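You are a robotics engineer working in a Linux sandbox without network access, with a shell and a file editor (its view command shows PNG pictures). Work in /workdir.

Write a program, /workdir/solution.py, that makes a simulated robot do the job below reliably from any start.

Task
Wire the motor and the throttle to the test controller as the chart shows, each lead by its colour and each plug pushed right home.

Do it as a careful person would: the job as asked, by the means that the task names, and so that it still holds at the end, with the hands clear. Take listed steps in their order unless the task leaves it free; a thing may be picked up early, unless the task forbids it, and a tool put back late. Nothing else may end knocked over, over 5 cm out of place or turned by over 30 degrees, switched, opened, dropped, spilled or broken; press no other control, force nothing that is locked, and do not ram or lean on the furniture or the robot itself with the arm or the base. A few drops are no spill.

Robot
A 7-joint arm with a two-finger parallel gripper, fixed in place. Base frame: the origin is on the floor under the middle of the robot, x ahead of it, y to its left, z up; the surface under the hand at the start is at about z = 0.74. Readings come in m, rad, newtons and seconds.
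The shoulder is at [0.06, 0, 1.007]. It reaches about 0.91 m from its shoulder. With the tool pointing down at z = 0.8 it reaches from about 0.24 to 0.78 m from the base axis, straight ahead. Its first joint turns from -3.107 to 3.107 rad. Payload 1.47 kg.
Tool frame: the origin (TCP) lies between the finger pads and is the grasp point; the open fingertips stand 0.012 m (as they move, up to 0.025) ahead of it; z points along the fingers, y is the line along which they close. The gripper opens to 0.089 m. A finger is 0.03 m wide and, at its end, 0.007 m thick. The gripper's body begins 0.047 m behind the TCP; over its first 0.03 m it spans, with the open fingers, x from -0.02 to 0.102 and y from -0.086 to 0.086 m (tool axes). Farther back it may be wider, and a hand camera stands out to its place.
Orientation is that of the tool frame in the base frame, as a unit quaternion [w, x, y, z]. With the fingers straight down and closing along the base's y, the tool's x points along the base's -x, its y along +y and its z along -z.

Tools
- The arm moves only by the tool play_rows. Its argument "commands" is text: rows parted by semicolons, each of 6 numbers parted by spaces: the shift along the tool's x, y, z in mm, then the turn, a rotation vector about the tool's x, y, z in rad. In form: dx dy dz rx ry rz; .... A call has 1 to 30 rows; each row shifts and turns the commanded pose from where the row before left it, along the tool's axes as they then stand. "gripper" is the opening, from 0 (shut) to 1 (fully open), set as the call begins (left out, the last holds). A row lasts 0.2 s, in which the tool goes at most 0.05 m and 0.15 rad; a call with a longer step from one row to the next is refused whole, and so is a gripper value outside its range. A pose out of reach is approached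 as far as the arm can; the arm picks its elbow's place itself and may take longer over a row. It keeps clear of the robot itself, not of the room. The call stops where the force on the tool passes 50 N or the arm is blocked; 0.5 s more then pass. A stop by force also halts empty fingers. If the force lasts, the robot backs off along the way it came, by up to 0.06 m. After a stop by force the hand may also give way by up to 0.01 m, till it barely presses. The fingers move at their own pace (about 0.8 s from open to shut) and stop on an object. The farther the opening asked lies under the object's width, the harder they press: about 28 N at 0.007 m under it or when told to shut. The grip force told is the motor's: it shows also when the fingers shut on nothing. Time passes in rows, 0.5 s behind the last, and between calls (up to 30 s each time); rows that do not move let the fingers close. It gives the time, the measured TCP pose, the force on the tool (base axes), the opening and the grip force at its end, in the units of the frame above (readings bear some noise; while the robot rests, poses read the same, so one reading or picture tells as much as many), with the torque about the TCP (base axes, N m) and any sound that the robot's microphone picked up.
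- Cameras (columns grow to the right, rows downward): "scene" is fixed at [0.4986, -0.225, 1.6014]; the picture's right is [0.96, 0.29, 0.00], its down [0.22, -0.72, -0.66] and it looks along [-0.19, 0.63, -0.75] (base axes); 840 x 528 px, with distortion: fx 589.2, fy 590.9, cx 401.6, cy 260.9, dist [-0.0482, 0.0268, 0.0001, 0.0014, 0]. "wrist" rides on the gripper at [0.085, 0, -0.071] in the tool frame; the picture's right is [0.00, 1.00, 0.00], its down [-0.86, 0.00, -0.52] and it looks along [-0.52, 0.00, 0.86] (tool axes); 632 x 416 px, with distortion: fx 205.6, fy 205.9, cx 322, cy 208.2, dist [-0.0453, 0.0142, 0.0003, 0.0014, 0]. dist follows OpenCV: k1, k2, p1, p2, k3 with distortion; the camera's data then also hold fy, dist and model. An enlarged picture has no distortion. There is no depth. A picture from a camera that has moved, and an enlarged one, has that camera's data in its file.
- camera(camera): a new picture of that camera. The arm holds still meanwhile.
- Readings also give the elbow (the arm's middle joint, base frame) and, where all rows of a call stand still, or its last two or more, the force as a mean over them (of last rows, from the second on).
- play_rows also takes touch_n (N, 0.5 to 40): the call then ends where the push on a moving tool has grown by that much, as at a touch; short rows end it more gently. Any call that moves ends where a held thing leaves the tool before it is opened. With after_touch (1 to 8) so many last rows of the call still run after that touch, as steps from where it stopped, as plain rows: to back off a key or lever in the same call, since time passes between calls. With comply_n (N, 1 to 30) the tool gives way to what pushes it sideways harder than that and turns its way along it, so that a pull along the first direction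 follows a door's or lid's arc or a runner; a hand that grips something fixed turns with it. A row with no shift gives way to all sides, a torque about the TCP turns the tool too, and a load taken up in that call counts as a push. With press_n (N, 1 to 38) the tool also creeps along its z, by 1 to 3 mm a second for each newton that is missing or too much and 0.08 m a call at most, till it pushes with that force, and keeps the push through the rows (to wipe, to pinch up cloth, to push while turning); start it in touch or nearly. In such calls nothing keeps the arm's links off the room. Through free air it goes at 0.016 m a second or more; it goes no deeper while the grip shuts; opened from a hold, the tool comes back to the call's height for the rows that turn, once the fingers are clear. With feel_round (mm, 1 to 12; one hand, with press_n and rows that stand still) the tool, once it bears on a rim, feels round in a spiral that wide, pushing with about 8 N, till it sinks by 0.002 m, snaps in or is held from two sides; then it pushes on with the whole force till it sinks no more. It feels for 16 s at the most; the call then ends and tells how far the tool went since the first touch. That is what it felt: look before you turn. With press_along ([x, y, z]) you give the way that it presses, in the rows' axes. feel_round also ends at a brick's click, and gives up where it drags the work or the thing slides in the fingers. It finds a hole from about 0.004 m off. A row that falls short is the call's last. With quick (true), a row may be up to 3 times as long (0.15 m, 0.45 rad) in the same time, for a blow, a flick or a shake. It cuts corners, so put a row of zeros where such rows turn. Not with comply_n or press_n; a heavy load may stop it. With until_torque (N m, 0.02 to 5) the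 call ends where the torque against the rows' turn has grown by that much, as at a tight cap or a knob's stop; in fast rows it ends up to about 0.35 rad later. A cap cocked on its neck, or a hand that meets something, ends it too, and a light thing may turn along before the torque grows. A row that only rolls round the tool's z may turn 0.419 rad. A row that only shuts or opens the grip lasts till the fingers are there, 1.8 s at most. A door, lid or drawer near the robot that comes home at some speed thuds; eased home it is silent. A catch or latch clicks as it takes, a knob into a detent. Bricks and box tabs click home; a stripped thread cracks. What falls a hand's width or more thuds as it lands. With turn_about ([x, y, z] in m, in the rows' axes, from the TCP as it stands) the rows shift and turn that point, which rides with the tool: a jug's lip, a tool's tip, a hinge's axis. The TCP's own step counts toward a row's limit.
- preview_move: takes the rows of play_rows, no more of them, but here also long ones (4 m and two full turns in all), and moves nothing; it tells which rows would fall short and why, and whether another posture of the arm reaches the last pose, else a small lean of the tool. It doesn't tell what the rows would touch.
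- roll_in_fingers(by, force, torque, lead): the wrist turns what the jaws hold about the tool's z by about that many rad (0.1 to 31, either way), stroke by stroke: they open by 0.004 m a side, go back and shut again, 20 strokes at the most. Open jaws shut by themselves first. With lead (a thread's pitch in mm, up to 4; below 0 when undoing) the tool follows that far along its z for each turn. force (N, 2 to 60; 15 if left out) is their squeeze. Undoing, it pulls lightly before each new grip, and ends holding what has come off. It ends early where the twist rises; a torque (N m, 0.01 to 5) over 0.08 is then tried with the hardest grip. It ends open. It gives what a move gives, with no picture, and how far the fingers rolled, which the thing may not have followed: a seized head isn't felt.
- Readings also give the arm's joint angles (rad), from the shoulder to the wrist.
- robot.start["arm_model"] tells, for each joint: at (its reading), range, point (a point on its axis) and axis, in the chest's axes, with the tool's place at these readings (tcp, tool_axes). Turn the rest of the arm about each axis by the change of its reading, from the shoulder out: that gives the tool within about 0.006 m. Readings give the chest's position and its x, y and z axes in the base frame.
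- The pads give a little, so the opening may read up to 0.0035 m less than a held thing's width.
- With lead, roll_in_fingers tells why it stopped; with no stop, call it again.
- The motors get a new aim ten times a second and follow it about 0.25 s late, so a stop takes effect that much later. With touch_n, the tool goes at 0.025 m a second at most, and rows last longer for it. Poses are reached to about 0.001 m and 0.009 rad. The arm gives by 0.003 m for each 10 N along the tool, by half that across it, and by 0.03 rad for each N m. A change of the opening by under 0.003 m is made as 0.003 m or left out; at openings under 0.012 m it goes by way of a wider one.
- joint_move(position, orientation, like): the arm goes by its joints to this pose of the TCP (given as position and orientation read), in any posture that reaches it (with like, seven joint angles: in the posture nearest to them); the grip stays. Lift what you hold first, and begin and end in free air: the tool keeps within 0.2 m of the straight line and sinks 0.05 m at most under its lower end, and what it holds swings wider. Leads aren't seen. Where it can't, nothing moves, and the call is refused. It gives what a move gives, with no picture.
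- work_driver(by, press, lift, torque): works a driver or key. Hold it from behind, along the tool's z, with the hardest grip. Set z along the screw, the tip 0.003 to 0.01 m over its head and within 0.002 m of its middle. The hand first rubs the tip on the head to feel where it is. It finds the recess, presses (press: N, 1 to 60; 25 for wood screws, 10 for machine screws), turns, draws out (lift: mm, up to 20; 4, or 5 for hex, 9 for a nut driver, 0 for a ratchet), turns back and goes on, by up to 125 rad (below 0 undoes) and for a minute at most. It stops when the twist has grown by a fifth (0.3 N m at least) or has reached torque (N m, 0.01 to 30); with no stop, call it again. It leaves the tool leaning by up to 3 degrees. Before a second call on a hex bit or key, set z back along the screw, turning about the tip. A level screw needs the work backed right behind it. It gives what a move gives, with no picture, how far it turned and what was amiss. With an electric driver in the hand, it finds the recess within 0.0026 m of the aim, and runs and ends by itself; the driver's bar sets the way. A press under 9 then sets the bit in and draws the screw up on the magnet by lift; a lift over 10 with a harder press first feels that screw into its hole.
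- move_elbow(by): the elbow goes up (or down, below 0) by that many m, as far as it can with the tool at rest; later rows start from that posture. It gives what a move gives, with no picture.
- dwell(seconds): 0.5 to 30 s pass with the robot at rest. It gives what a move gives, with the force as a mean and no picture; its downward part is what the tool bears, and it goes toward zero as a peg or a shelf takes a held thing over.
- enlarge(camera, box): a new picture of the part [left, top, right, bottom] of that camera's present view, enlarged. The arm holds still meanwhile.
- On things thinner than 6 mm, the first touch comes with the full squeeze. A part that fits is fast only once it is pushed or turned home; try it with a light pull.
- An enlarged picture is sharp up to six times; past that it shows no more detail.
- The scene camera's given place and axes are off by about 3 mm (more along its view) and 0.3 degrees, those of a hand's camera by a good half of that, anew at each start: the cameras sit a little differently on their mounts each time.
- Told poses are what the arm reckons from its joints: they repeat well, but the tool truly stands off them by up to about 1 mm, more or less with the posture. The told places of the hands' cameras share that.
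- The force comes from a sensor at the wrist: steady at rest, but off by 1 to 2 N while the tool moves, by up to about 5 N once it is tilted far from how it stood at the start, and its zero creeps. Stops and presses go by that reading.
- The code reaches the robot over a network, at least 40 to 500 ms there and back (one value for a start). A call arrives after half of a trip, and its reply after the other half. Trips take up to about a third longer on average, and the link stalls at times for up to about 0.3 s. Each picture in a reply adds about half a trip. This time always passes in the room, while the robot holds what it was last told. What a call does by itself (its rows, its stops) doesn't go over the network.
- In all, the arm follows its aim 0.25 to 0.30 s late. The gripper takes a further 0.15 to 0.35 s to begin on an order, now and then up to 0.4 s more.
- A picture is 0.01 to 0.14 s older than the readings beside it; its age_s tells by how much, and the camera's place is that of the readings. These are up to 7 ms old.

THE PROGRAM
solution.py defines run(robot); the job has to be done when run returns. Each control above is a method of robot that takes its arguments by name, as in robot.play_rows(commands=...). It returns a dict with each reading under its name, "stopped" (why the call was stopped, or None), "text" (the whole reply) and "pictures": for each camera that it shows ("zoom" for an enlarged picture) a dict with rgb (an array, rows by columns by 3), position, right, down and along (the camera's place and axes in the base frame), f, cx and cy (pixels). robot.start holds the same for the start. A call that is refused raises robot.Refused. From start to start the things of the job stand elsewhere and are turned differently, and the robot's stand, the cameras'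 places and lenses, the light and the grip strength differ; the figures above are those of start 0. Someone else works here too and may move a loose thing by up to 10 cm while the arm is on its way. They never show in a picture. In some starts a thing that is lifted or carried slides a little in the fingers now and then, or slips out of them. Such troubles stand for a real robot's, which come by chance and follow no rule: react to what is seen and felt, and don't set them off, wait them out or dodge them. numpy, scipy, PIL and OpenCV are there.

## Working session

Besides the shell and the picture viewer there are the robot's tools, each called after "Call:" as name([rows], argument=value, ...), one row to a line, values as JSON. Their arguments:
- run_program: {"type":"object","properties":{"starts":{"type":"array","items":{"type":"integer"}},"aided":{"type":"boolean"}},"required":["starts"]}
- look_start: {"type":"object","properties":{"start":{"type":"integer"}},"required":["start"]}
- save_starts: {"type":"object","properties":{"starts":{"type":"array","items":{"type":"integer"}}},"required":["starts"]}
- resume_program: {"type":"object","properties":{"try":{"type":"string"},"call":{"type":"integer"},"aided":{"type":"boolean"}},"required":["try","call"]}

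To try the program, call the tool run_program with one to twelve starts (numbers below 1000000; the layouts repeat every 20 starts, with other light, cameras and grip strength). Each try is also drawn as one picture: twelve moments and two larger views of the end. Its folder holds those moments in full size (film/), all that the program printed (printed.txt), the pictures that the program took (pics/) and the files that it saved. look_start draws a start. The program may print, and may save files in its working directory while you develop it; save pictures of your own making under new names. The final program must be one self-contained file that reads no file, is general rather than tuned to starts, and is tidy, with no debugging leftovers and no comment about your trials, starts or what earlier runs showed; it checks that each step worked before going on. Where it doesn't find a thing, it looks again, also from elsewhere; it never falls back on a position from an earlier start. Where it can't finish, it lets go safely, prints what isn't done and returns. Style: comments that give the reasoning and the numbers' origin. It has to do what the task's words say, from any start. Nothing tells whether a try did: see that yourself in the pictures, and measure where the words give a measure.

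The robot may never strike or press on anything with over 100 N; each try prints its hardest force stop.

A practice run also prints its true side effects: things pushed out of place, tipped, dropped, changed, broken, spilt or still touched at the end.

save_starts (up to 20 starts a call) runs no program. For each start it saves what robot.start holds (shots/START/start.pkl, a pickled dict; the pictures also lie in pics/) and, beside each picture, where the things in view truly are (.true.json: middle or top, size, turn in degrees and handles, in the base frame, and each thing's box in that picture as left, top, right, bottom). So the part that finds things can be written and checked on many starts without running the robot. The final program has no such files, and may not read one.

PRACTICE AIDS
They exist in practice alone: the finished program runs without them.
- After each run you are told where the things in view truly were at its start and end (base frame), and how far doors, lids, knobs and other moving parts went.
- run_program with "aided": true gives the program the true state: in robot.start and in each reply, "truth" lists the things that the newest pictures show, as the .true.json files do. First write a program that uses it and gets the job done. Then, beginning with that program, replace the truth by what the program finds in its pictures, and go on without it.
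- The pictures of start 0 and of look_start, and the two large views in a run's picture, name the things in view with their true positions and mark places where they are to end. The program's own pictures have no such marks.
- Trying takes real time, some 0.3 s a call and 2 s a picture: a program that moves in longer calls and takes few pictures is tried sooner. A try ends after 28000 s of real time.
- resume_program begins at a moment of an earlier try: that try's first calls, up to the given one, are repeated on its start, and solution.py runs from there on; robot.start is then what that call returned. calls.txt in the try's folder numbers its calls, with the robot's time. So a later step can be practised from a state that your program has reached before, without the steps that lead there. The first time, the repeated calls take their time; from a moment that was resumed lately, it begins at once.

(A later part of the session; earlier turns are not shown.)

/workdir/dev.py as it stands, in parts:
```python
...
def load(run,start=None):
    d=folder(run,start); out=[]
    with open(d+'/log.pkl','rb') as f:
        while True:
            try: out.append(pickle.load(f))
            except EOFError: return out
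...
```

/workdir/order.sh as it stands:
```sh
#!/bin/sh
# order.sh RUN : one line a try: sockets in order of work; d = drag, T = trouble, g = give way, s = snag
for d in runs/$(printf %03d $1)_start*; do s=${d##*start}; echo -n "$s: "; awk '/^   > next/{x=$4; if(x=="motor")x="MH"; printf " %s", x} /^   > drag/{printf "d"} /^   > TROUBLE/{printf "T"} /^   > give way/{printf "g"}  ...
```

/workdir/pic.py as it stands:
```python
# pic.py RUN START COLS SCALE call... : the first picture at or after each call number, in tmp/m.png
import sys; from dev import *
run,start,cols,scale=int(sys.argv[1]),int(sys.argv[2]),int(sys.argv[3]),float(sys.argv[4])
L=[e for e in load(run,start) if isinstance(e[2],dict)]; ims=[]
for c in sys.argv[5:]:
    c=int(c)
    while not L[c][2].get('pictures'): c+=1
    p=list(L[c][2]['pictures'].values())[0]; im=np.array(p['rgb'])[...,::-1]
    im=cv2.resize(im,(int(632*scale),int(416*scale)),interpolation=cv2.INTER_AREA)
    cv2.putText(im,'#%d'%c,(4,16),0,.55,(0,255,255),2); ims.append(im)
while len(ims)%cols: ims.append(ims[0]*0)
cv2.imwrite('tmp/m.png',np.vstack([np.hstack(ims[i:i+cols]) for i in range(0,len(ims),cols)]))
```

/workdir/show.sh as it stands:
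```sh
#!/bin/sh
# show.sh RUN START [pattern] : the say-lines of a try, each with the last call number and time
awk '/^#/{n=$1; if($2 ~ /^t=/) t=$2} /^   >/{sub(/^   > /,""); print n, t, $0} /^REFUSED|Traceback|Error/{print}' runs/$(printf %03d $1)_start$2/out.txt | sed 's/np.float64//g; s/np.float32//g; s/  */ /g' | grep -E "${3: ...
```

Call:
run_program(starts=[201,203,206,207,208,213,217,219,232,236,231,235])

```text
start 201: the program ran to its end; ended at 1023 s after 537 calls; force stops 0; side effects: none; picture: runs/023_start201/film.png
truly, at the start (base frame, m): yellow lead middle [0.242, 0.323, 0.743]; yellow plug middle [0.234, 0.447, 0.747], turned -15.0 degrees; yellow plug middle [0.311, 0.426, 0.747], turned -15.0 degrees; green lead middle [0.113, 0.599, 0.743]; green plug middle [0.206, 0.681, 0.747], turned -67.0 degrees; green plug middle [0.237, 0.607, 0.747], turned -67.0 degrees; blue lead middle [0.343, 0.231, 0.743]; blue plug middle [0.401, 0.341, 0.747], turned -46.0 degrees; blue plug middle [0.456, 0.283, 0.747], turned -46.0 degrees; white lead middle [0.45, 0.169, 0.743]; white plug middle [0.539, 0.257, 0.747], turned -64.0 degrees; white plug middle [0.574, 0.186, 0.747], turned -64.0 degrees; red lead middle [0.662, 0.063, 0.743]; red plug middle [0.691, 0.185, 0.747], turned -32.0 degrees; red plug middle [0.759, 0.143, 0.747], turned -32.0 degrees
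truly, at the end (base frame, m): yellow lead middle [0.276, 0.416, 0.759]; yellow plug middle [0.279, 0.563, 0.78], turned -45.0 degrees; yellow plug middle [0.422, 0.42, 0.78], turned -45.0 degrees; green lead middle [0.325, 0.378, 0.762]; green plug middle [0.31, 0.532, 0.78], turned -45.0 degrees; green plug middle [0.485, 0.358, 0.78], turned -45.0 degrees; blue lead middle [0.316, 0.369, 0.758]; blue plug middle [0.341, 0.501, 0.78], turned -45.0 degrees; blue plug middle [0.454, 0.389, 0.78], turned -45.0 degrees; white lead middle [0.369, 0.323, 0.76]; white plug middle [0.373, 0.471, 0.78], turned -45.0 degrees; white plug middle [0.517, 0.328, 0.78], turned -45.0 degrees; red lead middle [0.495, 0.185, 0.76]; red plug middle [0.549, 0.297, 0.78], turned -45.0 degrees; red plug middle [0.61, 0.236, 0.78], turned -45.0 degrees; wiring chart middle [0.757, 0.514, 0.928], turned -48.0 degrees
All ten plugs are home.

start 203: the program ran to its end; ended at 1192 s after 670 calls; force stops 0; side effects: none; picture: runs/023_start203/film.png
truly, at the start (base frame, m): yellow lead middle [0.197, 0.496, 0.743]; yellow plug middle [0.298, 0.568, 0.747], turned -73.0 degrees; yellow plug middle [0.321, 0.491, 0.747], turned -73.0 degrees; green lead middle [0.158, 0.727, 0.743]; green plug middle [0.257, 0.802, 0.747], turned -72.0 degrees; green plug middle [0.282, 0.726, 0.747], turned -72.0 degrees; blue lead middle [0.363, 0.406, 0.743]; blue plug middle [0.416, 0.518, 0.747], turned -44.0 degrees; blue plug middle [0.473, 0.462, 0.747], turned -44.0 degrees; white lead middle [0.437, 0.253, 0.743]; white plug middle [0.525, 0.342, 0.747], turned -63.0 degrees; white plug middle [0.561, 0.271, 0.747], turned -63.0 degrees; red lead middle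 [0.636, 0.115, 0.743]; red plug middle [0.631, 0.24, 0.747], turned -16.0 degrees; red plug middle [0.707, 0.218, 0.747], turned -16.0 degrees
truly, at the end (base frame, m): yellow lead middle [0.314, 0.52, 0.759]; yellow plug middle [0.315, 0.668, 0.78], turned -42.0 degrees; yellow plug middle [0.458, 0.526, 0.78], turned -45.0 degrees; green lead middle [0.362, 0.482, 0.763]; green plug middle [0.346, 0.638, 0.78], turned -45.0 degrees; green plug middle [0.52, 0.464, 0.78], turned -45.0 degrees; blue lead middle [0.355, 0.472, 0.757]; blue plug middle [0.377, 0.607, 0.779], turned -44.0 degrees; blue plug middle [0.489, 0.495, 0.78], turned -45.0 degrees; white lead middle [0.404, 0.428, 0.761]; white plug middle [0.409, 0.577, 0.78], turned -44.0 degrees; white plug middle [0.552, 0.434, 0.78], turned -46.0 degrees; red lead middle [0.53, 0.291, 0.76]; red plug middle [0.584, 0.403, 0.78], turned -45.0 degrees; red plug middle [0.646, 0.341, 0.78], turned -45.0 degrees
Trying again: the green lead couldn't be carried on.
Trying again: something lies beside the green plug.
All ten plugs are home.

start 206: the program ran to its end; ended at 994 s after 533 calls; force stops 0; side effects: none; picture: runs/023_start206/film.png
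truly, at the start (base frame, m): yellow lead middle [0.215, 0.488, 0.743]; yellow plug middle [0.245, 0.608, 0.747], turned -33.0 degrees; yellow plug middle [0.312, 0.565, 0.747], turned -33.0 degrees; green lead middle [0.058, 0.683, 0.743]; green plug middle [0.084, 0.804, 0.747], turned -31.0 degrees; green plug middle [0.153, 0.763, 0.747], turned -31.0 degrees; blue lead middle [0.343, 0.364, 0.743]; blue plug middle [0.348, 0.486, 0.747], turned -20.0 degrees; blue plug middle [0.423, 0.461, 0.747], turned -19.0 degrees; white lead middle [0.388, 0.262, 0.744]; white plug middle [0.383, 0.391, 0.747], turned -13.0 degrees; white plug middle [0.462, 0.361, 0.747], turned -19.0 degrees; red lead middle [0.459, 0.217, 0.744]; red plug middle [0.533, 0.316, 0.747], turned -56.0 degrees; red plug middle [0.58, 0.256, 0.747], turned -59.0 degrees
truly, at the end (base frame, m): yellow lead middle [0.205, 0.558, 0.759]; yellow plug middle [0.208, 0.705, 0.78], turned -45.0 degrees; yellow plug middle [0.352, 0.561, 0.78], turned -46.0 degrees; green lead middle [0.254, 0.518, 0.765]; green plug middle [0.239, 0.674, 0.78], turned -45.0 degrees; green plug middle [0.414, 0.499, 0.78], turned -45.0 degrees; blue lead middle [0.249, 0.507, 0.758]; blue plug middle [0.27, 0.642, 0.78], turned -45.0 degrees; blue plug middle [0.383, 0.53, 0.78], turned -45.0 degrees; white lead middle [0.297, 0.464, 0.761]; white plug middle [0.303, 0.613, 0.78], turned -44.0 degrees; white plug middle [0.446, 0.469, 0.78], turned -45.0 degrees; red lead middle [0.424, 0.327, 0.76]; red plug middle [0.478, 0.439, 0.78], turned -45.0 degrees; red plug middle [0.539, 0.377, 0.78], turned -45.0 degrees
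All ten plugs are home.

start 207: the program ran to its end; ended at 1043 s after 558 calls; force stops 0; side effects: none; picture: runs/023_start207/film.png
truly, at the start (base frame, m): yellow lead middle [0.141, 0.421, 0.75]; yellow plug middle [0.197, 0.509, 0.747], turned -46.0 degrees; yellow plug middle [0.253, 0.452, 0.747], turned -46.0 degrees; green lead middle [0.031, 0.408, 0.741]; green plug middle [0.084, 0.521, 0.747], turned -44.0 degrees; green plug middle [0.141, 0.464, 0.747], turned -44.0 degrees; blue lead middle [0.264, 0.279, 0.743]; blue plug middle [0.323, 0.388, 0.747], turned -47.0 degrees; blue plug middle [0.377, 0.33, 0.747], turned -47.0 degrees; white lead middle [0.377, 0.209, 0.743]; white plug middle [0.449, 0.311, 0.747], turned -54.0 degrees; white plug middle [0.496, 0.246, 0.747], turned -54.0 degrees; red lead middle [0.569, 0.094, 0.743]; red plug middle [0.584, 0.219, 0.747], turned -26.0 degrees; red plug middle [0.656, 0.185, 0.747], turned -26.0 degrees
truly, at the end (base frame, m): yellow lead middle [0.203, 0.504, 0.762]; yellow plug middle [0.208, 0.634, 0.78], turned -45.0 degrees; yellow plug middle [0.352, 0.491, 0.78], turned -45.0 degrees; green lead middle [0.256, 0.445, 0.76]; green plug middle [0.239, 0.603, 0.78], turned -45.0 degrees; green plug middle [0.414, 0.429, 0.78], turned -46.0 degrees; blue lead middle [0.247, 0.438, 0.758]; blue plug middle [0.27, 0.572, 0.78], turned -45.0 degrees; blue plug middle [0.383, 0.46, 0.78], turned -45.0 degrees; white lead middle [0.298, 0.393, 0.761]; white plug middle [0.303, 0.542, 0.78], turned -44.0 degrees; white plug middle [0.446, 0.399, 0.78], turned -45.0 degrees; red lead middle [0.424, 0.256, 0.76]; red plug middle [0.478, 0.368, 0.78], turned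 -45.0 degrees; red plug middle [0.539, 0.306, 0.78], turned -45.0 degrees
Trying again: the yellow plug has slid in the fingers.
All ten plugs are home.

start 208: the program ran to its end; ended at 1102 s after 564 calls; force stops 0; side effects: none; picture: runs/023_start208/film.png
truly, at the start (base frame, m): yellow lead middle [0.351, 0.291, 0.743]; yellow plug middle [0.425, 0.384, 0.747], turned -54.0 degrees; yellow plug middle [0.475, 0.324, 0.747], turned -63.0 degrees; green lead middle [0.309, 0.398, 0.743]; green plug middle [0.343, 0.522, 0.747], turned -26.0 degrees; green plug middle [0.404, 0.468, 0.747], turned -28.0 degrees; blue lead middle [0.478, 0.291, 0.743]; blue plug middle [0.541, 0.397, 0.747], turned -52.0 degrees; blue plug middle [0.594, 0.336, 0.747], turned -49.0 degrees; white lead middle [0.485, 0.17, 0.743]; white plug middle [0.55, 0.277, 0.747], turned -50.0 degrees; white plug middle [0.602, 0.216, 0.747], turned -50.0 degrees; red lead middle [0.705, 0.013, 0.743]; red plug middle [0.722, 0.138, 0.747], turned -26.0 degrees; red plug middle [0.794, 0.102, 0.747], turned -26.0 degrees
truly, at the end (base frame, m): yellow lead middle [0.381, 0.452, 0.759]; yellow plug middle [0.385, 0.599, 0.78], turned -45.0 degrees; yellow plug middle [0.528, 0.455, 0.78], turned -45.0 degrees; green lead middle [0.432, 0.411, 0.762]; green plug middle [0.416, 0.568, 0.78], turned -45.0 degrees; green plug middle [0.591, 0.393, 0.78], turned -46.0 degrees; blue lead middle [0.423, 0.404, 0.759]; blue plug middle [0.447, 0.537, 0.78], turned -45.0 degrees; blue plug middle [0.56, 0.424, 0.78], turned -45.0 degrees; white lead middle [0.474, 0.358, 0.761]; white plug middle [0.479, 0.507, 0.78], turned -45.0 degrees; white plug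 middle [0.623, 0.363, 0.78], turned -45.0 degrees; red lead middle [0.601, 0.221, 0.76]; red plug middle [0.655, 0.333, 0.78], turned -45.0 degrees; red plug middle [0.716, 0.271, 0.78], turned -45.0 degrees; wiring chart middle [0.867, 0.589, 0.928], turned -35.0 degrees
All ten plugs are home.

start 213: the program ran to its end; ended at 960 s after 594 calls; force stops 0; side effects: none; picture: runs/023_start213/film.png
truly, at the start (base frame, m): yellow lead middle [0.286, 0.436, 0.743]; yellow plug middle [0.366, 0.53, 0.747], turned -59.0 degrees; yellow plug middle [0.407, 0.461, 0.747], turned -59.0 degrees; green lead middle [0.225, 0.622, 0.743]; green plug middle [0.258, 0.741, 0.747], turned -34.0 degrees; green plug middle [0.324, 0.696, 0.747], turned -34.0 degrees; blue lead middle [0.385, 0.375, 0.743]; blue plug middle [0.478, 0.456, 0.747], turned -67.0 degrees; blue plug middle [0.508, 0.382, 0.747], turned -67.0 degrees; white lead middle [0.514, 0.202, 0.743]; white plug middle [0.585, 0.304, 0.747], turned -54.0 degrees; white plug middle [0.633, 0.24, 0.747], turned -54.0 degrees; red lead middle [0.777, 0.145, 0.743]; red plug middle [0.798, 0.269, 0.747], turned -28.0 degrees; red plug middle [0.868, 0.231, 0.747], turned -28.0 degrees
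truly, at the end (base frame, m): yellow lead middle [0.347, 0.486, 0.759]; yellow plug middle [0.35, 0.634, 0.78], turned -45.0 degrees; yellow plug middle [0.493, 0.491, 0.78], turned -45.0 degrees; green lead middle [0.396, 0.448, 0.764]; green plug middle [0.381, 0.603, 0.78], turned -45.0 degrees; green plug middle [0.555, 0.429, 0.78], turned -45.0 degrees; blue lead middle [0.389, 0.438, 0.759]; blue plug middle [0.412, 0.572, 0.78], turned -45.0 degrees; blue plug middle [0.524, 0.46, 0.78], turned -45.0 degrees; white lead middle [0.44, 0.393, 0.761]; white plug middle [0.444, 0.542, 0.78], turned -45.0 degrees; white plug middle [0.588, 0.399, 0.78], turned -45.0 degrees; red lead middle [0.567, 0.254, 0.76]; red plug middle [0.619, 0.368, 0.78], turned -45.0 degrees; red plug middle [0.681, 0.306, 0.78], turned -45.0 degrees; wiring chart middle [0.837, 0.62, 0.928], turned -48.0 degrees
All ten plugs are home.

start 217: the program ran to its end; ended at 976 s after 578 calls; force stops 0; side effects: none; picture: runs/023_start217/film.png
truly, at the start (base frame, m): yellow lead middle [0.153, 0.412, 0.743]; yellow plug middle [0.183, 0.531, 0.747], turned -32.0 degrees; yellow plug middle [0.251, 0.488, 0.747], turned -33.0 degrees; green lead middle [0.014, 0.706, 0.743]; green plug middle [0.116, 0.775, 0.747], turned -74.0 degrees; green plug middle [0.138, 0.698, 0.747], turned -74.0 degrees; blue lead middle [0.187, 0.406, 0.744]; blue plug middle [0.298, 0.467, 0.747], turned -77.0 degrees; blue plug middle [0.307, 0.385, 0.747], turned -81.0 degrees; white lead middle [0.412, 0.208, 0.743]; white plug middle [0.395, 0.332, 0.747], turned -11.0 degrees; white plug middle [0.473, 0.317, 0.747], turned -11.0 degrees; red lead middle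 [0.476, 0.044, 0.743]; red plug middle [0.471, 0.169, 0.747], turned -16.0 degrees; red plug middle [0.548, 0.147, 0.747], turned -16.0 degrees
truly, at the end (base frame, m): yellow lead middle [0.212, 0.482, 0.761]; yellow plug middle [0.208, 0.634, 0.78], turned -45.0 degrees; yellow plug middle [0.352, 0.491, 0.78], turned -45.0 degrees; green lead middle [0.254, 0.448, 0.764]; green plug middle [0.239, 0.603, 0.78], turned -45.0 degrees; green plug middle [0.414, 0.428, 0.78], turned -45.0 degrees; blue lead middle [0.246, 0.44, 0.758]; blue plug middle [0.27, 0.572, 0.78], turned -45.0 degrees; blue plug middle [0.383, 0.46, 0.78], turned -45.0 degrees; white lead middle [0.298, 0.393, 0.761]; white plug middle [0.303, 0.542, 0.78], turned -45.0 degrees; white plug middle [0.446, 0.399, 0.78], turned -45.0 degrees; red lead middle [0.424, 0.256, 0.76]; red plug middle [0.478, 0.368, 0.78], turned -45.0 degrees; red plug middle [0.539, 0.306, 0.78], turned -45.0 degrees; wiring chart middle [0.698, 0.595, 0.928], turned -51.0 degrees
All ten plugs are home.

start 219: the program ran to its end; ended at 1515 s after 776 calls; force stops 0; side effects: none; picture: runs/023_start219/film.png
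truly, at the start (base frame, m): yellow lead middle [0.307, 0.326, 0.743]; yellow plug middle [0.338, 0.443, 0.747], turned -34.0 degrees; yellow plug middle [0.406, 0.404, 0.747], turned -36.0 degrees; green lead middle [0.274, 0.562, 0.743]; green plug middle [0.26, 0.685, 0.747], turned -12.0 degrees; green plug middle [0.338, 0.668, 0.747], turned -12.0 degrees; blue lead middle [0.375, 0.38, 0.743]; blue plug middle [0.467, 0.465, 0.747], turned -62.0 degrees; blue plug middle [0.498, 0.39, 0.747], turned -63.0 degrees; white lead middle [0.473, 0.288, 0.743]; white plug middle [0.578, 0.356, 0.747], turned -76.0 degrees; white plug middle [0.598, 0.279, 0.747], turned -76.0 degrees; red lead middle [0.835, 0.145, 0.743]; red plug middle [0.808, 0.268, 0.747], turned -6.0 degrees; red plug middle [0.888, 0.26, 0.747], turned -6.0 degrees
truly, at the end (base frame, m): yellow lead middle [0.382, 0.451, 0.76]; yellow plug middle [0.385, 0.599, 0.78], turned -44.0 degrees; yellow plug middle [0.528, 0.455, 0.78], turned -45.0 degrees; green lead middle [0.431, 0.412, 0.765]; green plug middle [0.416, 0.568, 0.78], turned -45.0 degrees; green plug middle [0.591, 0.393, 0.78], turned -45.0 degrees; blue lead middle [0.426, 0.401, 0.758]; blue plug middle [0.447, 0.537, 0.78], turned -45.0 degrees; blue plug middle [0.56, 0.424, 0.78], turned -45.0 degrees; white lead middle [0.475, 0.357, 0.761]; white plug middle [0.48, 0.507, 0.78], turned -44.0 degrees; white plug middle [0.623, 0.363, 0.78], turned -45.0 degrees; red lead middle [0.601, 0.221, 0.76]; red plug middle [0.655, 0.333, 0.78], turned -45.0 degrees; red plug middle [0.716, 0.271, 0.78], turned -45.0 degrees; wiring chart middle [0.927, 0.503, 0.928], turned -42.0 degrees
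All ten plugs are home.

start 232: the program ran to its end; ended at 1085 s after 592 calls; force stops 0; side effects: none; picture: runs/023_start232/film.png
truly, at the start (base frame, m): yellow lead middle [0.187, 0.443, 0.744]; yellow plug middle [0.232, 0.558, 0.747], turned -39.0 degrees; yellow plug middle [0.294, 0.506, 0.747], turned -41.0 degrees; green lead middle [0.018, 0.466, 0.743]; green plug middle [0.08, 0.573, 0.747], turned -49.0 degrees; green plug middle [0.133, 0.513, 0.747], turned -49.0 degrees; blue lead middle [0.231, 0.375, 0.744]; blue plug middle [0.323, 0.455, 0.747], turned -66.0 degrees; blue plug middle [0.356, 0.383, 0.747], turned -69.0 degrees; white lead middle [0.443, 0.18, 0.743]; white plug middle [0.453, 0.3, 0.747], turned -18.0 degrees; white plug middle [0.529, 0.276, 0.747], turned -18.0 degrees; red lead middle [0.499, 0.057, 0.743]; red plug middle [0.493, 0.183, 0.747], turned -16.0 degrees; red plug middle [0.57, 0.161, 0.747], turned -16.0 degrees
truly, at the end (base frame, m): yellow lead middle [0.201, 0.491, 0.762]; yellow plug middle [0.208, 0.634, 0.78], turned -45.0 degrees; yellow plug middle [0.352, 0.491, 0.78], turned -45.0 degrees; green lead middle [0.255, 0.448, 0.759]; green plug middle [0.239, 0.603, 0.78], turned -45.0 degrees; green plug middle [0.414, 0.429, 0.78], turned -46.0 degrees; blue lead middle [0.244, 0.443, 0.759]; blue plug middle [0.27, 0.572, 0.78], turned -45.0 degrees; blue plug middle [0.383, 0.46, 0.78], turned -46.0 degrees; white lead middle [0.297, 0.396, 0.761]; white plug middle [0.303, 0.542, 0.78], turned -45.0 degrees; white plug middle [0.446, 0.398, 0.78], turned -45.0 degrees; red lead middle [0.424, 0.256, 0.76]; red plug middle [0.478, 0.368, 0.78], turned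 -45.0 degrees; red plug middle [0.539, 0.306, 0.78], turned -45.0 degrees
All ten plugs are home.

start 236: the program ran to its end; ended at 945 s after 569 calls; force stops 0; side effects: none; picture: runs/023_start236/film.png
truly, at the start (base frame, m): yellow lead middle [0.162, 0.395, 0.743]; yellow plug middle [0.205, 0.511, 0.747], turned -40.0 degrees; yellow plug middle [0.267, 0.46, 0.747], turned -40.0 degrees; green lead middle [0.074, 0.623, 0.743]; green plug middle [0.143, 0.726, 0.747], turned -52.0 degrees; green plug middle [0.191, 0.662, 0.747], turned -52.0 degrees; blue lead middle [0.316, 0.309, 0.743]; blue plug middle [0.4, 0.4, 0.747], turned -62.0 degrees; blue plug middle [0.438, 0.33, 0.747], turned -62.0 degrees; white lead middle [0.465, 0.147, 0.744]; white plug middle [0.493, 0.274, 0.747], turned -24.0 degrees; white plug middle [0.561, 0.223, 0.747], turned -32.0 degrees; red lead middle [0.546, 0.094, 0.743]; red plug middle [0.62, 0.195, 0.747], turned -52.0 degrees; red plug middle [0.667, 0.132, 0.747], turned -56.0 degrees
truly, at the end (base frame, m): yellow lead middle [0.241, 0.45, 0.759]; yellow plug middle [0.244, 0.599, 0.78], turned -45.0 degrees; yellow plug middle [0.387, 0.455, 0.78], turned -45.0 degrees; green lead middle [0.289, 0.414, 0.762]; green plug middle [0.275, 0.568, 0.78], turned -45.0 degrees; green plug middle [0.449, 0.393, 0.78], turned -45.0 degrees; blue lead middle [0.282, 0.404, 0.758]; blue plug middle [0.306, 0.537, 0.78], turned -45.0 degrees; blue plug middle [0.418, 0.424, 0.78], turned -45.0 degrees; white lead middle [0.335, 0.357, 0.76]; white plug middle [0.338, 0.507, 0.78], turned -45.0 degrees; white plug middle [0.482, 0.363, 0.78], turned -45.0 degrees; red lead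 middle [0.459, 0.221, 0.76]; red plug middle [0.513, 0.332, 0.78], turned -45.0 degrees; red plug middle [0.575, 0.271, 0.78], turned -45.0 degrees; wiring chart middle [0.706, 0.6, 0.928], turned -41.0 degrees
All ten plugs are home.

start 231: the program ran to its end; ended at 1105 s after 612 calls; force stops 0; side effects: none; picture: runs/023_start231/film.png
truly, at the start (base frame, m): yellow lead middle [0.215, 0.433, 0.743]; yellow plug middle [0.229, 0.546, 0.747], turned -15.0 degrees; yellow plug middle [0.306, 0.525, 0.747], turned -15.0 degrees; green lead middle [0.103, 0.631, 0.743]; green plug middle [0.124, 0.753, 0.747], turned -29.0 degrees; green plug middle [0.195, 0.714, 0.747], turned -29.0 degrees; blue lead middle [0.249, 0.34, 0.743]; blue plug middle [0.299, 0.453, 0.747], turned -43.0 degrees; blue plug middle [0.358, 0.399, 0.747], turned -43.0 degrees; white lead middle [0.335, 0.221, 0.743]; white plug middle [0.374, 0.341, 0.747], turned -36.0 degrees; white plug middle [0.438, 0.293, 0.747], turned -36.0 degrees; red lead middle [0.559, 0.175, 0.743]; red plug middle [0.656, 0.255, 0.747], turned -69.0 degrees; red plug middle [0.685, 0.18, 0.747], turned -69.0 degrees
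truly, at the end (base frame, m): yellow lead middle [0.21, 0.485, 0.76]; yellow plug middle [0.209, 0.634, 0.78], turned -43.0 degrees; yellow plug middle [0.352, 0.491, 0.78], turned -45.0 degrees; green lead middle [0.248, 0.462, 0.765]; green plug middle [0.239, 0.603, 0.78], turned -45.0 degrees; green plug middle [0.414, 0.428, 0.78], turned -46.0 degrees; blue lead middle [0.249, 0.436, 0.758]; blue plug middle [0.271, 0.572, 0.78], turned -45.0 degrees; blue plug middle [0.383, 0.459, 0.78], turned -45.0 degrees; white lead middle [0.297, 0.394, 0.761]; white plug middle [0.303, 0.542, 0.78], turned -45.0 degrees; white plug middle [0.446, 0.399, 0.78], turned -45.0 degrees; red lead middle [0.424, 0.255, 0.76]; red plug middle [0.478, 0.367, 0.78], turned -45.0 degrees; red plug middle [0.539, 0.306, 0.78], turned -45.0 degrees
All ten plugs are home.

start 235: the program ran to its end; ended at 1037 s after 603 calls; force stops 0; side effects: none; picture: runs/023_start235/film.png
truly, at the start (base frame, m): yellow lead middle [0.178, 0.466, 0.743]; yellow plug middle [0.265, 0.553, 0.747], turned -64.0 degrees; yellow plug middle [0.301, 0.482, 0.747], turned -64.0 degrees; green lead middle [0.129, 0.574, 0.743]; green plug middle [0.131, 0.697, 0.747], turned -20.0 degrees; green plug middle [0.206, 0.67, 0.747], turned -20.0 degrees; blue lead middle [0.268, 0.267, 0.743]; blue plug middle [0.328, 0.375, 0.747], turned -48.0 degrees; blue plug middle [0.382, 0.316, 0.747], turned -48.0 degrees; white lead middle [0.346, 0.209, 0.743]; white plug middle [0.428, 0.304, 0.747], turned -59.0 degrees; white plug middle [0.469, 0.235, 0.747], turned -59.0 degrees; red lead middle [0.513, 0.118, 0.743]; red plug middle [0.58, 0.224, 0.747], turned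 -50.0 degrees; red plug middle [0.63, 0.163, 0.747], turned -50.0 degrees
truly, at the end (base frame, m): yellow lead middle [0.24, 0.452, 0.759]; yellow plug middle [0.244, 0.599, 0.78], turned -45.0 degrees; yellow plug middle [0.387, 0.455, 0.78], turned -45.0 degrees; green lead middle [0.29, 0.413, 0.764]; green plug middle [0.274, 0.568, 0.78], turned -45.0 degrees; green plug middle [0.449, 0.393, 0.78], turned -45.0 degrees; blue lead middle [0.283, 0.402, 0.759]; blue plug middle [0.306, 0.537, 0.78], turned -45.0 degrees; blue plug middle [0.418, 0.424, 0.78], turned -45.0 degrees; white lead middle [0.333, 0.359, 0.761]; white plug middle [0.338, 0.507, 0.78], turned -45.0 degrees; white plug middle [0.482, 0.363, 0.78], turned -45.0 degrees; red lead middle [0.459, 0.221, 0.76]; red plug middle [0.513, 0.333, 0.78], turned -45.0 degrees; red plug middle [0.575, 0.271, 0.78], turned -45.0 degrees
Trying again: the green plug isn't where it was seen.
All ten plugs are home.
```

```bash
cd /workdir; ./order.sh 23; cat runs/023_start*/out.txt | grep '> seated' | sed 's/.*\[//; s/\].*//' | awk '{print $1}' | sort -n | uniq -c | tr '\n' ';'; echo; grep -c 'pushed.*snap' runs/023_start*/out.txt; grep -h '> pushed' runs/023_start*/out.txt | grep -v snap; grep -h 'pushed' runs/023_start*/out.txt | awk '{print $5}' | sort -n | uniq -c | tr '\n' ';'; ls runs/023_start203
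```

```text
201:  A W B C V U MH HALL SPEED OUT
203:  A B Wdd W U MH HALL CT C VTg Vdd Vddg V SPEED OUT
206:  U W A MH B HALL C V SPEED OUT
207:  A W C UT B V U MH HALL SPEED OUT
208:  V U A C W Bdd B MH HALL SPEED OUT
213:  U W A B MH HALL Cdd C V SPEED OUTdd OUT
217:  U B W Add A MH HALL C V SPEED OUT
219:  U B A W MH HALL Cdd C V SPEEDdd SPEED OUT
231:  B Cdd C V U W Add A MH HALL SPEEDL SPEED OUT
232:  B C U W V Addsg Add A MH HALL SPEED OUT
235:  A W Udd U B MH HALL SPEED OUT Cdd CT C V
236:  A Wdd W B C V U MH HALL SPEED OUT
      1 -7.2;      2 -0.3;      1 -0.2;     18 -0.1;     11 -0.;     22 0.;     45 0.1;     56 0.2;     45 0.3;     26 0.4;     11 0.5;      2 0.6;      1 0.7;
runs/023_start201/out.txt:10
runs/023_start203/out.txt:10
runs/023_start206/out.txt:10
runs/023_start207/out.txt:10
runs/023_start208/out.txt:10
runs/023_start213/out.txt:10
runs/023_start217/out.txt:10
runs/023_start219/out.txt:10
runs/023_start231/out.txt:10
runs/023_start232/out.txt:10
runs/023_start235/out.txt:10
runs/023_start236/out.txt:10
      2 24;      2 25;     16 26;     18 27;     31 28;     22 29;     23 30;      3 31;      3 32;calls.txt
film
film.png
log.pkl
out.txt
pics
printed.txt
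solution.py
```

```bash
cd /workdir && ./show.sh 23 203 'next|TROUBLE|drag|give|snag|lay|push home|width' 170; echo; ./show.sh 23 219 'next|TROUBLE|drag|give|snag|lay|push home' 170
```

```text
#40 t=53.9 next yellow A [-0.103 -0.136 0.007] -30 None False 1.0
#49 t=69.9 width 0.0152 crowded False height -0.0009
#87 t=141.1 next blue B [ 0.026 -0.049 0.007] -3 None False 1.0
#97 t=159.3 width 0.0152 crowded False height 0.0002
#135 t=226.2 next blue W [-0.054 -0.051 0.007] 0 None False 1.0
#135 t=226.2 drag score 2.01 306
#139 t=233.9 drag blue [-0.054 -0.104 0.002] [-0.025 -0.065 0. ] 0.95 0.0 1.0
#145 t=243.2 cord width 0.0032 0.001
#162 t=274.1 next blue W [-0.085 -0.115 0.007] 6 None False 1.0
#171 t=290.4 width 0.0148 crowded False height 0.0005
#209 t=358.1 next yellow U [-0.173 -0.092 0.007] 24 None False 1.0
#217 t=373.2 width 0.0152 crowded False height 0.0006
#255 t=436.8 next white motor HALL [ 0.147 -0.1 0.007] -21 None False 0.99
#264 t=451.8 width 0.0152 crowded False height -0.0002
#304 t=526.7 next white HALL [ 0.214 -0.124 0.007] -72 None False 0.99
#313 t=542.5 width 0.0148 crowded False height 0.0004
#352 t=609.6 next green C [-0.297 0.002 0.007] -27 None False 1.0
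#359 t=622.7 width 0.0148 crowded False height 0.0003
#362 t=638.3 TROUBLE the green lead couldn't be carried on
#377 t=663.1 next green C [-0.278 -0.199 0.007] -84 None False 0.99
#387 t=681.3 width 0.0148 crowded False height 0.0003
#426 t=765.6 next green V [-0.241 -0.074 0.007] 51 None False 1.0
#433 t=777.6 TROUBLE something lies beside the green plug
#433 t=777.6 give way [-0.5 -1.2 0.8] 0.045
#447 t=805.6 next green V [-0.241 -0.075 0.007] 51 None True 1.0
#447 t=805.6 drag score -1.2 424
#451 t=814.5 drag green [-0.162 -0.137 0.002] [ 0.033 -0.023 0. ] 0.95 -0.0015 0.994
#458 t=825.1 cord width 0.0029 0.0011
#475 t=857.4 next green V [-0.21 -0.099 0.007] 57 yellow False 0.86
#479 t=862.8 drag score -1.98 335
#482 t=868.0 drag green [-0.148 -0.144 0.002] [ 0.057 -0.041 0. ] 0.95 -0.002 0.991
#489 t=878.5 cord width 0.0036 0.0009
#492 t=885.9 give way [ 1.4 4. -0.1] 0.035
#507 t=914.8 next green V [-0.166 -0.128 0.007] 63 None False 1.0
#516 t=930.9 width 0.0148 crowded True height 0.0038
#554 t=994.9 next red SPEED [ 0.295 -0.096 0.007] 30 None False 1.0
#563 t=1009.3 width 0.0148 crowded False height 0.0008
#602 t=1079.5 next red OUT [ 0.36 -0.054 0.007] -30 None False 1.0
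#610 t=1094.7 width 0.0152 crowded False height 0.0001

#54 t=92.3 next yellow U [-0.155 -0.158 0.007] 6 None False 1.0
#122 t=223.5 next blue B [-0.006 -0.082 0.007] -21 None False 1.0
#182 t=336.4 next yellow A [-0.087 -0.132 0.007] -42 None False 1.0
#252 t=468.1 next blue W [-0.081 -0.047 0.007] -12 None False 1.0
#320 t=595.1 next white motor HALL [ 0.075 -0.051 0.007] -33 None False 1.0
#392 t=738.5 next white HALL [ 0.142 -0.09 0.007] -48 None False 1.0
#453 t=853.4 next green C [-0.314 0.002 0.007] 33 None False 1.0
#453 t=853.4 drag score 1.77 459
#457 t=861.1 drag green [-0.266 -0.072 0.002] [-0.018 -0.068 0. ] 0.94 -0.003 1.0
#504 t=949.9 next green C [-0.309 -0.057 0.007] 15 None False 1.0
#565 t=1090.7 next green V [-0.265 -0.112 0.007] 57 None False 1.0
#635 t=1220.1 next red SPEED [0.302 0.05 0.007] 36 None False 1.0
#635 t=1220.1 drag score 1.16 47
#639 t=1228.3 drag red [ 0.425 -0.083 0.002] [ 0.019 -0.098 0. ] 0.92 0.003 1.0
#661 t=1277.5 next red SPEED [ 0.348 -0.031 0.007] 27 None False 0.98
#708 t=1378.8 next red OUT [0.39 0.018 0.007] -27 None False 0.97
```

View /workdir/runs/023_start203/film.png

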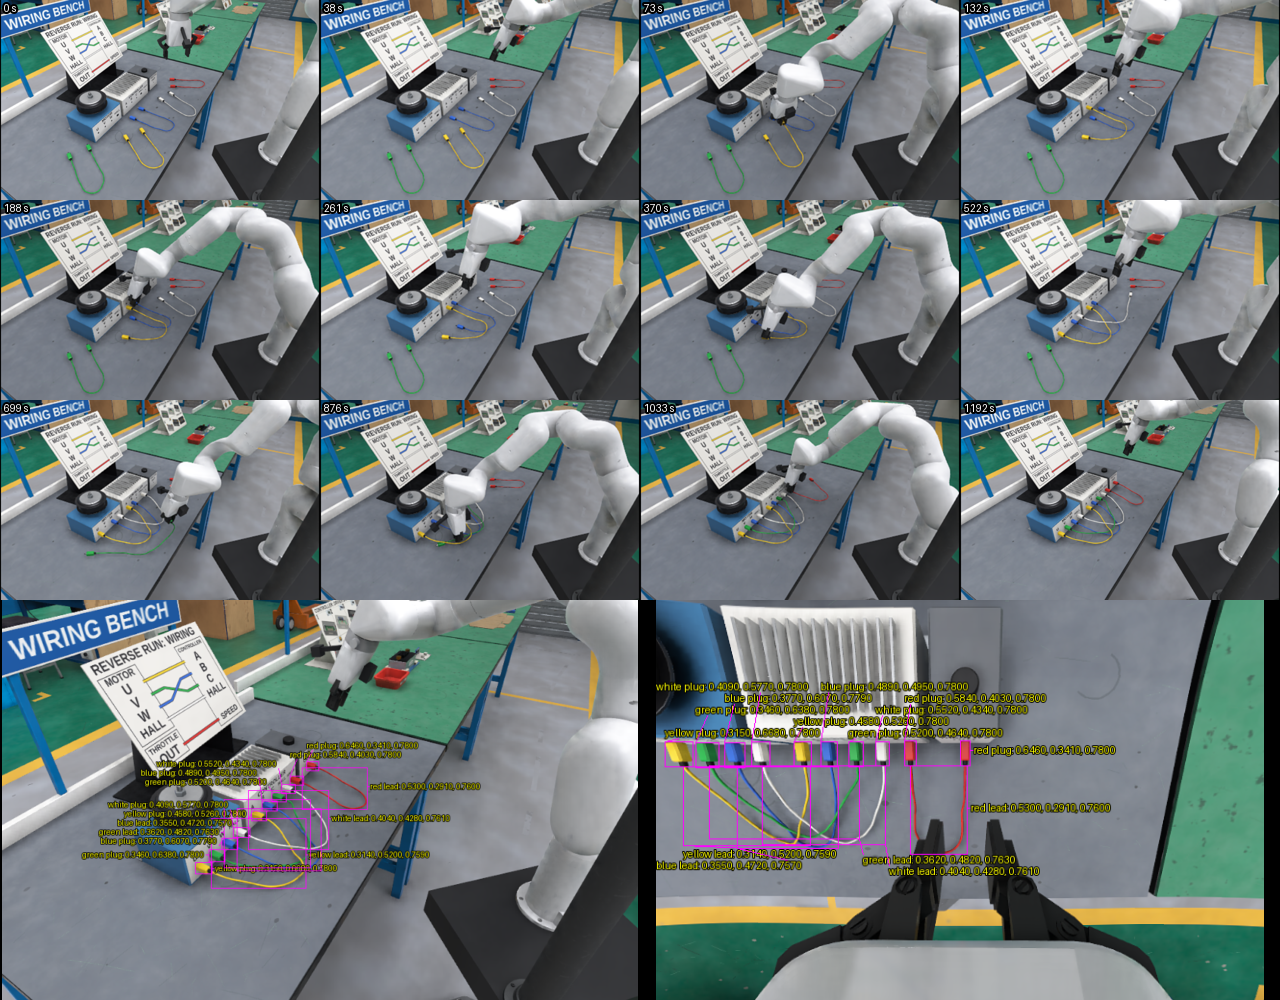

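```bash
cd /workdir && grep -l 'seated.*-7.2' runs/023_start*/out.txt; grep -h -B3 -A3 'seated.*-7.2' runs/023_start*/out.txt | cut -c1-200; echo; grep -E '^#(359|360|361|362|363|364|365) ' runs/023_start203/out.txt | cut -c1-420; echo; ./show.sh 23 207 'next|TROUBLE|held|width|lying' 170 | sed -n '16,34p'; echo; ./show.sh 23 235 'next|TROUBLE|lying|drag' 170 | tail -9
```

```text
runs/023_start236/out.txt
#88 t=129.6 {'commands': '9 rows', 'gripper': 0.30337078651685395} p=[0.3641, 0.3715, 0.8344] F=[0.2, 0.1, 0.0] T=[-0.01, 0.04, 0.01] w=0.0273 g=0.0 J=[0.84, 0.1, 0.04, 2.5, -0.14, 0.2, 0.22] mean for
#89 t=130.4 {'commands': '1 rows'} p=[0.3642, 0.3716, 0.8346] F=[0.3, 0.0, 0.0] T=[-0.01, 0.04, 0.0] w=0.0273 g=0.1 J=[0.84, 0.1, 0.04, 2.5, -0.14, 0.2, 0.22] mean force: [0.26, 0.11, 0.06] (0.9s)
#90 enlarge {'camera': 'wrist', 'box': [261, 99, 388, 182]} 
   > seated B [-7.2  1.8 -0.1] 0.19 0.08
   > drag score 2.16 478
#91 t=132.8 {'commands': '6 rows', 'gripper': 0.30337078651685395} p=[0.3318, 0.3635, 0.8225] F=[0.0, 0.1, 0.0] T=[-0.02, 0.01, 0.0] w=0.0273 g=0.0 J=[0.94, 0.09, -0.0, 2.49, -0.3, 0.36, 0.72]  (1.9s)
#92 t=133.6 {'commands': '1 rows'} p=[0.3317, 0.3635, 0.8226] F=[0.2, 0.2, 0.0] T=[-0.03, 0.03, 0.0] w=0.0273 g=0.2 J=[0.94, 0.09, -0.0, 2.49, -0.3, 0.36, 0.72] mean force: [0.22, 0.19, 0.0] (1.0s)

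#359 t=622.7 {'commands': '1 rows', 'gripper': 0.0} p=[0.2704, 0.7218, 0.7704] F=[-0.2, -0.1, 0.3] T=[-0.02, 0.0, -0.01] w=0.0148 g=27.5 J=[1.56, 1.17, -0.37, 0.94, -0.08, 0.87, 1.18] mean force: [-0.42, 0.09, 0.24] (3.0s)
#360 t=625.9 {'commands': '7 rows', 'touch_n': 5} p=[0.2708, 0.7212, 0.8251] F=[-0.2, -0.2, 0.1] T=[0.02, 0.0, 0.0] w=0.0148 g=27.7 J=[1.59, 1.07, -0.41, 0.97, -0.05, 0.93, 1.14]  (12.0s)
#361 enlarge {'camera': 'wrist', 'box': [252, 190, 392, 283]} 
#362 t=638.3 {'commands': '30 rows', 'touch_n': 5} p=[0.1124, 0.5635, 0.8262] F=[-0.7, 0.0, -0.1] T=[0.01, -0.08, -0.02] w=0.0148 g=27.8 J=[2.07, 0.49, -0.52, 1.97, -0.31, 0.65, 1.55] stops so far: 1 | stopped in row 24: the arm was blocked (arm near the robot's body); the commanded pose is now the measured one (48.8s)
#363 t=639.3 {'commands': '12 rows', 'touch_n': 3} p=[0.1124, 0.5638, 0.8254] F=[-0.6, -0.1, 0.3] T=[0.01, -0.04, -0.01] w=0.0148 g=27.9 J=[2.07, 0.49, -0.52, 1.97, -0.31, 0.65, 1.55] stops so far: 2 | stopped in row 2: the arm was blocked (arm near the robot's body); the commanded pose is now the measured one (3.6s)
#364 t=640.7 {'commands': '1 rows', 'gripper': 0.30337078651685395} p=[0.1124, 0.5638, 0.8254] F=[-0.7, -0.1, 0.5] T=[0.0, -0.05, -0.01] w=0.0268 g=0.3 J=[2.07, 0.49, -0.52, 1.97, -0.31, 0.65, 1.55] mean force: [-0.66, -0.01, 0.64] | stops so far: 2 (4.0s)
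#365 t=648.5 {'commands': '10 rows', 'touch_n': 3} p=[0.1127, 0.5637, 0.9999] F=[-0.3, -0.1, 0.4] T=[0.01, 0.0, -0.01] w=0.0268 g=0.1 J=[2.08, 0.24, -0.5, 1.76, -0.35, 1.07, 1.44] stops so far: 2 (10.2s)

#179 t=326.0 next yellow U [-0.157 -0.099 0.007] 15 None False 0.99
#183 t=332.3 lying yellow [-0.1567 -0.1001 0.0096] [ 1.6 -0. 13.3] 1.0 0.86 1.0 None
#188 t=341.9 width 0.0149 crowded True height 0.004
#190 t=345.1 held [ 0.1 -0.1 0. ] [-2.5 -8.8 -0.9] 0.68 1.0
#192 t=353.2 held [0.3 0.2 0.6] [ 0.8 -1.3 0.7] 0.64 1.0
#192 t=353.2 TROUBLE the yellow plug has slid in the fingers
#208 t=388.1 next blue B [ 0.098 -0.105 0.007] -54 None False 1.0
#212 t=395.7 lying blue [ 0.1005 -0.1076 0.0084] [ -0.9 -0.1 -53.3] 1.0 0.78 1.0 None
#217 t=405.0 width 0.0151 crowded False height 0.0003
#219 t=408.3 held [-0.1 -0.9 0.5] [0.3 0.4 0.4] 0.68 1.0
#221 t=416.4 held [-0.5 0.7 0.1] [-0. -0.1 -0.2] 0.66 1.0
#255 t=475.8 next green V [-0.232 -0.179 0.007] 78 None False 1.0
#259 t=483.9 lying green [-0.2348 -0.1817 0.0084] [-3.6 -0.4 77.4] 1.0 0.79 1.0 None
#262 t=490.6 width 0.0149 crowded False height 0.0003
#264 t=493.9 held [0.2 0.7 0.8] [-0.1 -0.1 -0.1] 0.72 1.0
#266 t=504.1 held [-1. -0.9 -0.1] [0.1 0.4 0.3] 0.65 1.0
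#300 t=561.2 next yellow U [-0.231 -0.094 0.007] 57 None False 1.0
#304 t=567.9 lying yellow [-0.2339 -0.095 0.0093] [ 0.1 -0.6 52.9] 1.0 0.84 1.0 None
#307 t=575.1 width 0.0151 crowded False height -0.0004

#442 t=747.7 next green C [-0.31 0.01 0.007] 24 None False 1.0
#442 t=747.7 drag score 1.93 515
#446 t=753.5 drag green [-0.278 -0.06 0.002] [ 0.001 -0.07 0. ] 0.95 -0.001 1.0
#469 t=793.6 next green C [-0.298 -0.056 0.007] 15 None False 1.0
#473 t=801.4 TROUBLE the green plug isn't where it was seen
#486 t=822.5 next green C [-0.297 -0.056 0.007] 18 None False 1.0
#490 t=830.1 lying green [-0.298 -0.0564 0.007 ] [ 0.2 0.8 18.2] 1.0 0.88 1.0 None
#536 t=931.8 next green V [-0.263 -0.113 0.007] 60 None False 1.0
#540 t=938.4 lying green [-0.2647 -0.1151 0.0085] [-1.3 0.9 57.8] 1.0 0.84 1.0 None
```

```bash
cd /workdir && grep -c "near the robot" runs/0*/out.txt | grep -v ':0'; grep -h "stopped in row" runs/0{14,19,23}_*/out.txt | sed 's/.*stopped in row [0-9]*: //; s/[0-9.]* N//g; s/(.*s)$//' | cut -c1-90 | sort | uniq -c | sort -rn | head; python3 - <<'EOF'
import pickle,glob,numpy as np
for d in sorted(glob.glob('/workdir/runs/023_*')+glob.glob('/workdir/runs/019_*')):
    f=open(d+'/log.pkl','rb'); s=pickle.load(f)[2]
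    print(d[-3:], np.round(s['pictures']['scene']['position'],2))
f=open('/workdir/runs/023_start203/log.pkl','rb')
for k in range(366):
    n,kw,o=pickle.load(f)
    if k in (362,363): print(o['text'])
EOF
```

```text
runs/023_start203/out.txt:2
    143 the force on the tool changed by as much as was asked; the commanded pose now lies on the 
      4 the arm was blocked 
      1 the held thing left the tool; the commanded pose is now the measured one 
200 [-0.22  0.56  1.69]
202 [ 0.32 -0.75  1.13]
204 [-0.52  0.56  1.73]
205 [ 0.71 -0.37  1.5 ]
209 [-0.17  0.52  1.62]
210 [ 0.7  -0.39  1.14]
211 [-0.46  0.38  1.94]
212 [ 0.57 -0.34  1.45]
214 [ 0.65 -0.41  1.48]
215 [-0.52  0.41  1.84]
216 [-0.51  0.55  1.84]
218 [0.02 0.53 1.48]
201 [-0.53  0.82  1.68]
203 [-0.32  0.61  1.41]
206 [-0.23  0.67  1.64]
207 [ 0.48 -0.36  1.52]
208 [ 0.73 -0.37  1.5 ]
213 [ 0.74 -0.5   1.08]
217 [-0.29  0.47  1.66]
219 [ 0.71 -0.42  1.45]
231 [-0.68  0.66  1.66]
232 [-0.2   0.44  1.66]
235 [-0.39  0.35  1.45]
236 [ 0.6  -0.49  1.1 ]
time_s: 638.3
position: [0.1124, 0.5635, 0.8262]
orientation: [-0.033, 0.964, 0.152, 0.216]
wrist_force: [-0.7, 0.0, -0.1]
torque: [0.01, -0.08, -0.02]
grip_width: 0.0148
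grasp_force: 27.8
joint angles: [2.073, 0.492, -0.52, 1.965, -0.312, 0.648, 1.55]
elbow: [-0.0029, 0.169, 1.2441]
joints allow a turn about the tool's z of: [0.0, -4.887]
chest position: [0.0001, 0.0, 1.0069]
chest axes: [[1.0, 0.0, 0.0], [0.0, 1.0, 0.0], [0.0, 0.0, 1.0]]
stops so far: 1
stopped in row 24: the arm was blocked (arm near the robot's body); the commanded pose is now the measured one
time_s: 639.3
position: [0.1124, 0.5638, 0.8254]
orientation: [-0.033, 0.964, 0.152, 0.216]
wrist_force: [-0.6, -0.1, 0.3]
torque: [0.01, -0.04, -0.01]
grip_width: 0.0148
grasp_force: 27.9
joint angles: [2.072, 0.494, -0.52, 1.965, -0.314, 0.646, 1.55]
elbow: [-0.0029, 0.17, 1.2429]
joints allow a turn about the tool's z of: [0.0, -4.887]
chest position: [0.0001, 0.0, 1.0069]
chest axes: [[1.0, 0.0, 0.0], [0.0, 1.0, 0.0], [0.0, 0.0, 1.0]]
stops so far: 2
stopped in row 2: the arm was blocked (arm near the robot's body); the commanded pose is now the measured one
```

```bash
cd /workdir && python3 pic.py 23 235 1 1.0 473 && ls runs/023_start203/film
```

```text
00_0s.png
01_38s.png
02_73s.png
03_132s.png
04_188s.png
05_261s.png
06_370s.png
07_522s.png
08_699s.png
09_876s.png
10_1033s.png
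11_1192s.png
```

View /workdir/tmp/m.png

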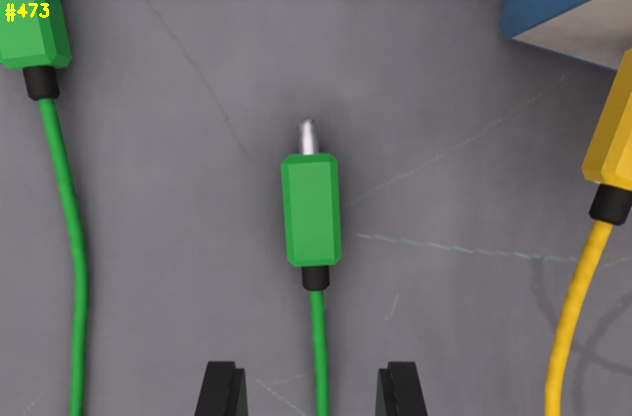

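View /workdir/runs/023_start203/film/08_699s.png

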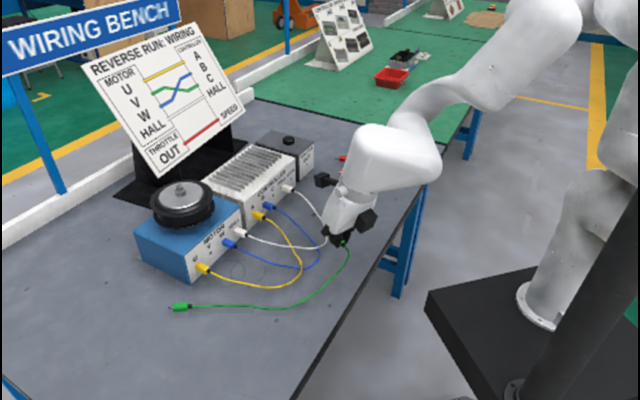

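```bash
cd /workdir && grep -H "the arm was blocked" runs/0*/out.txt | cut -c1-330; grep -H "held thing left" runs/0*/out.txt | cut -c1-330
```

```text
runs/019_start216/out.txt:#248 t=510.1 {'commands': '1 rows'} p=[0.4455, 0.3892, 0.811] F=[-2.3, -3.3, 3.0] T=[0.05, 0.02, 0.09] w=0.0149 g=28.2 J=[1.34, 0.43, -0.56, 2.1, 0.45, 0.52, -0.31] stops so far: 1 | stopped in row 1: the arm was blocked (hand on something outside); the commanded pose is now the measured one (3.5s)
runs/019_start216/out.txt:#277 t=559.5 {'commands': '1 rows'} p=[0.422, 0.3674, 0.7713] F=[-4.2, -3.6, 3.2] T=[-0.03, 0.2, 0.06] w=0.0096 g=0.0 J=[1.19, 0.4, -0.31, 2.33, 0.66, 0.12, -0.51] stops so far: 2 | stopped in row 1: the arm was blocked (hand on something outside); the commanded pose is now the measured one (5.5s)
runs/023_start203/out.txt:#362 t=638.3 {'commands': '30 rows', 'touch_n': 5} p=[0.1124, 0.5635, 0.8262] F=[-0.7, 0.0, -0.1] T=[0.01, -0.08, -0.02] w=0.0148 g=27.8 J=[2.07, 0.49, -0.52, 1.97, -0.31, 0.65, 1.55] stops so far: 1 | stopped in row 24: the arm was blocked (arm near the robot's body); the commanded pose is now the meas
runs/023_start203/out.txt:#363 t=639.3 {'commands': '12 rows', 'touch_n': 3} p=[0.1124, 0.5638, 0.8254] F=[-0.6, -0.1, 0.3] T=[0.01, -0.04, -0.01] w=0.0148 g=27.9 J=[2.07, 0.49, -0.52, 1.97, -0.31, 0.65, 1.55] stops so far: 2 | stopped in row 2: the arm was blocked (arm near the robot's body); the commanded pose is now the measu
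runs/008_start2/out.txt:#196 t=379.2 {'commands': '10 rows', 'touch_n': 5} p=[0.4884, 0.1109, 0.8268] F=[0.1, 3.5, -1.4] T=[-0.02, 0.1, 0.05] w=0.0032 g=27.6 J=[-1.21, 1.6, 1.73, 2.44, -1.72, 1.6, 1.23] stopped in row 6: the held thing left the tool; the commanded pose is now the measured one (15.7s)
runs/008_start2/out.txt:#585 t=1175.8 {'commands': '1 rows'} p=[0.5062, 0.2646, 0.7939] F=[-3.4, -4.5, 2.1] T=[-0.01, 0.14, -0.06] w=0.0097 g=3.0 J=[-0.7, 1.5, 1.58, 2.24, -1.92, 1.53, 1.54] stops so far: 3, the hardest at 73 N | stopped in row 1: the held thing left the tool; the commanded pose is now the measured one (4.4s)
runs/019_start212/out.txt:#628 t=1052.0 {'commands': '4 rows', 'touch_n': 3} p=[0.2229, 0.5302, 0.7764] F=[0.9, -0.2, 0.8] T=[0.07, -0.01, 0.02] w=0.0043 g=28.3 J=[1.63, 0.47, -0.41, 2.24, -0.72, 0.0, 1.11] stopped in row 4: the held thing left the tool; the commanded pose is now the measured one (8.2s)
```

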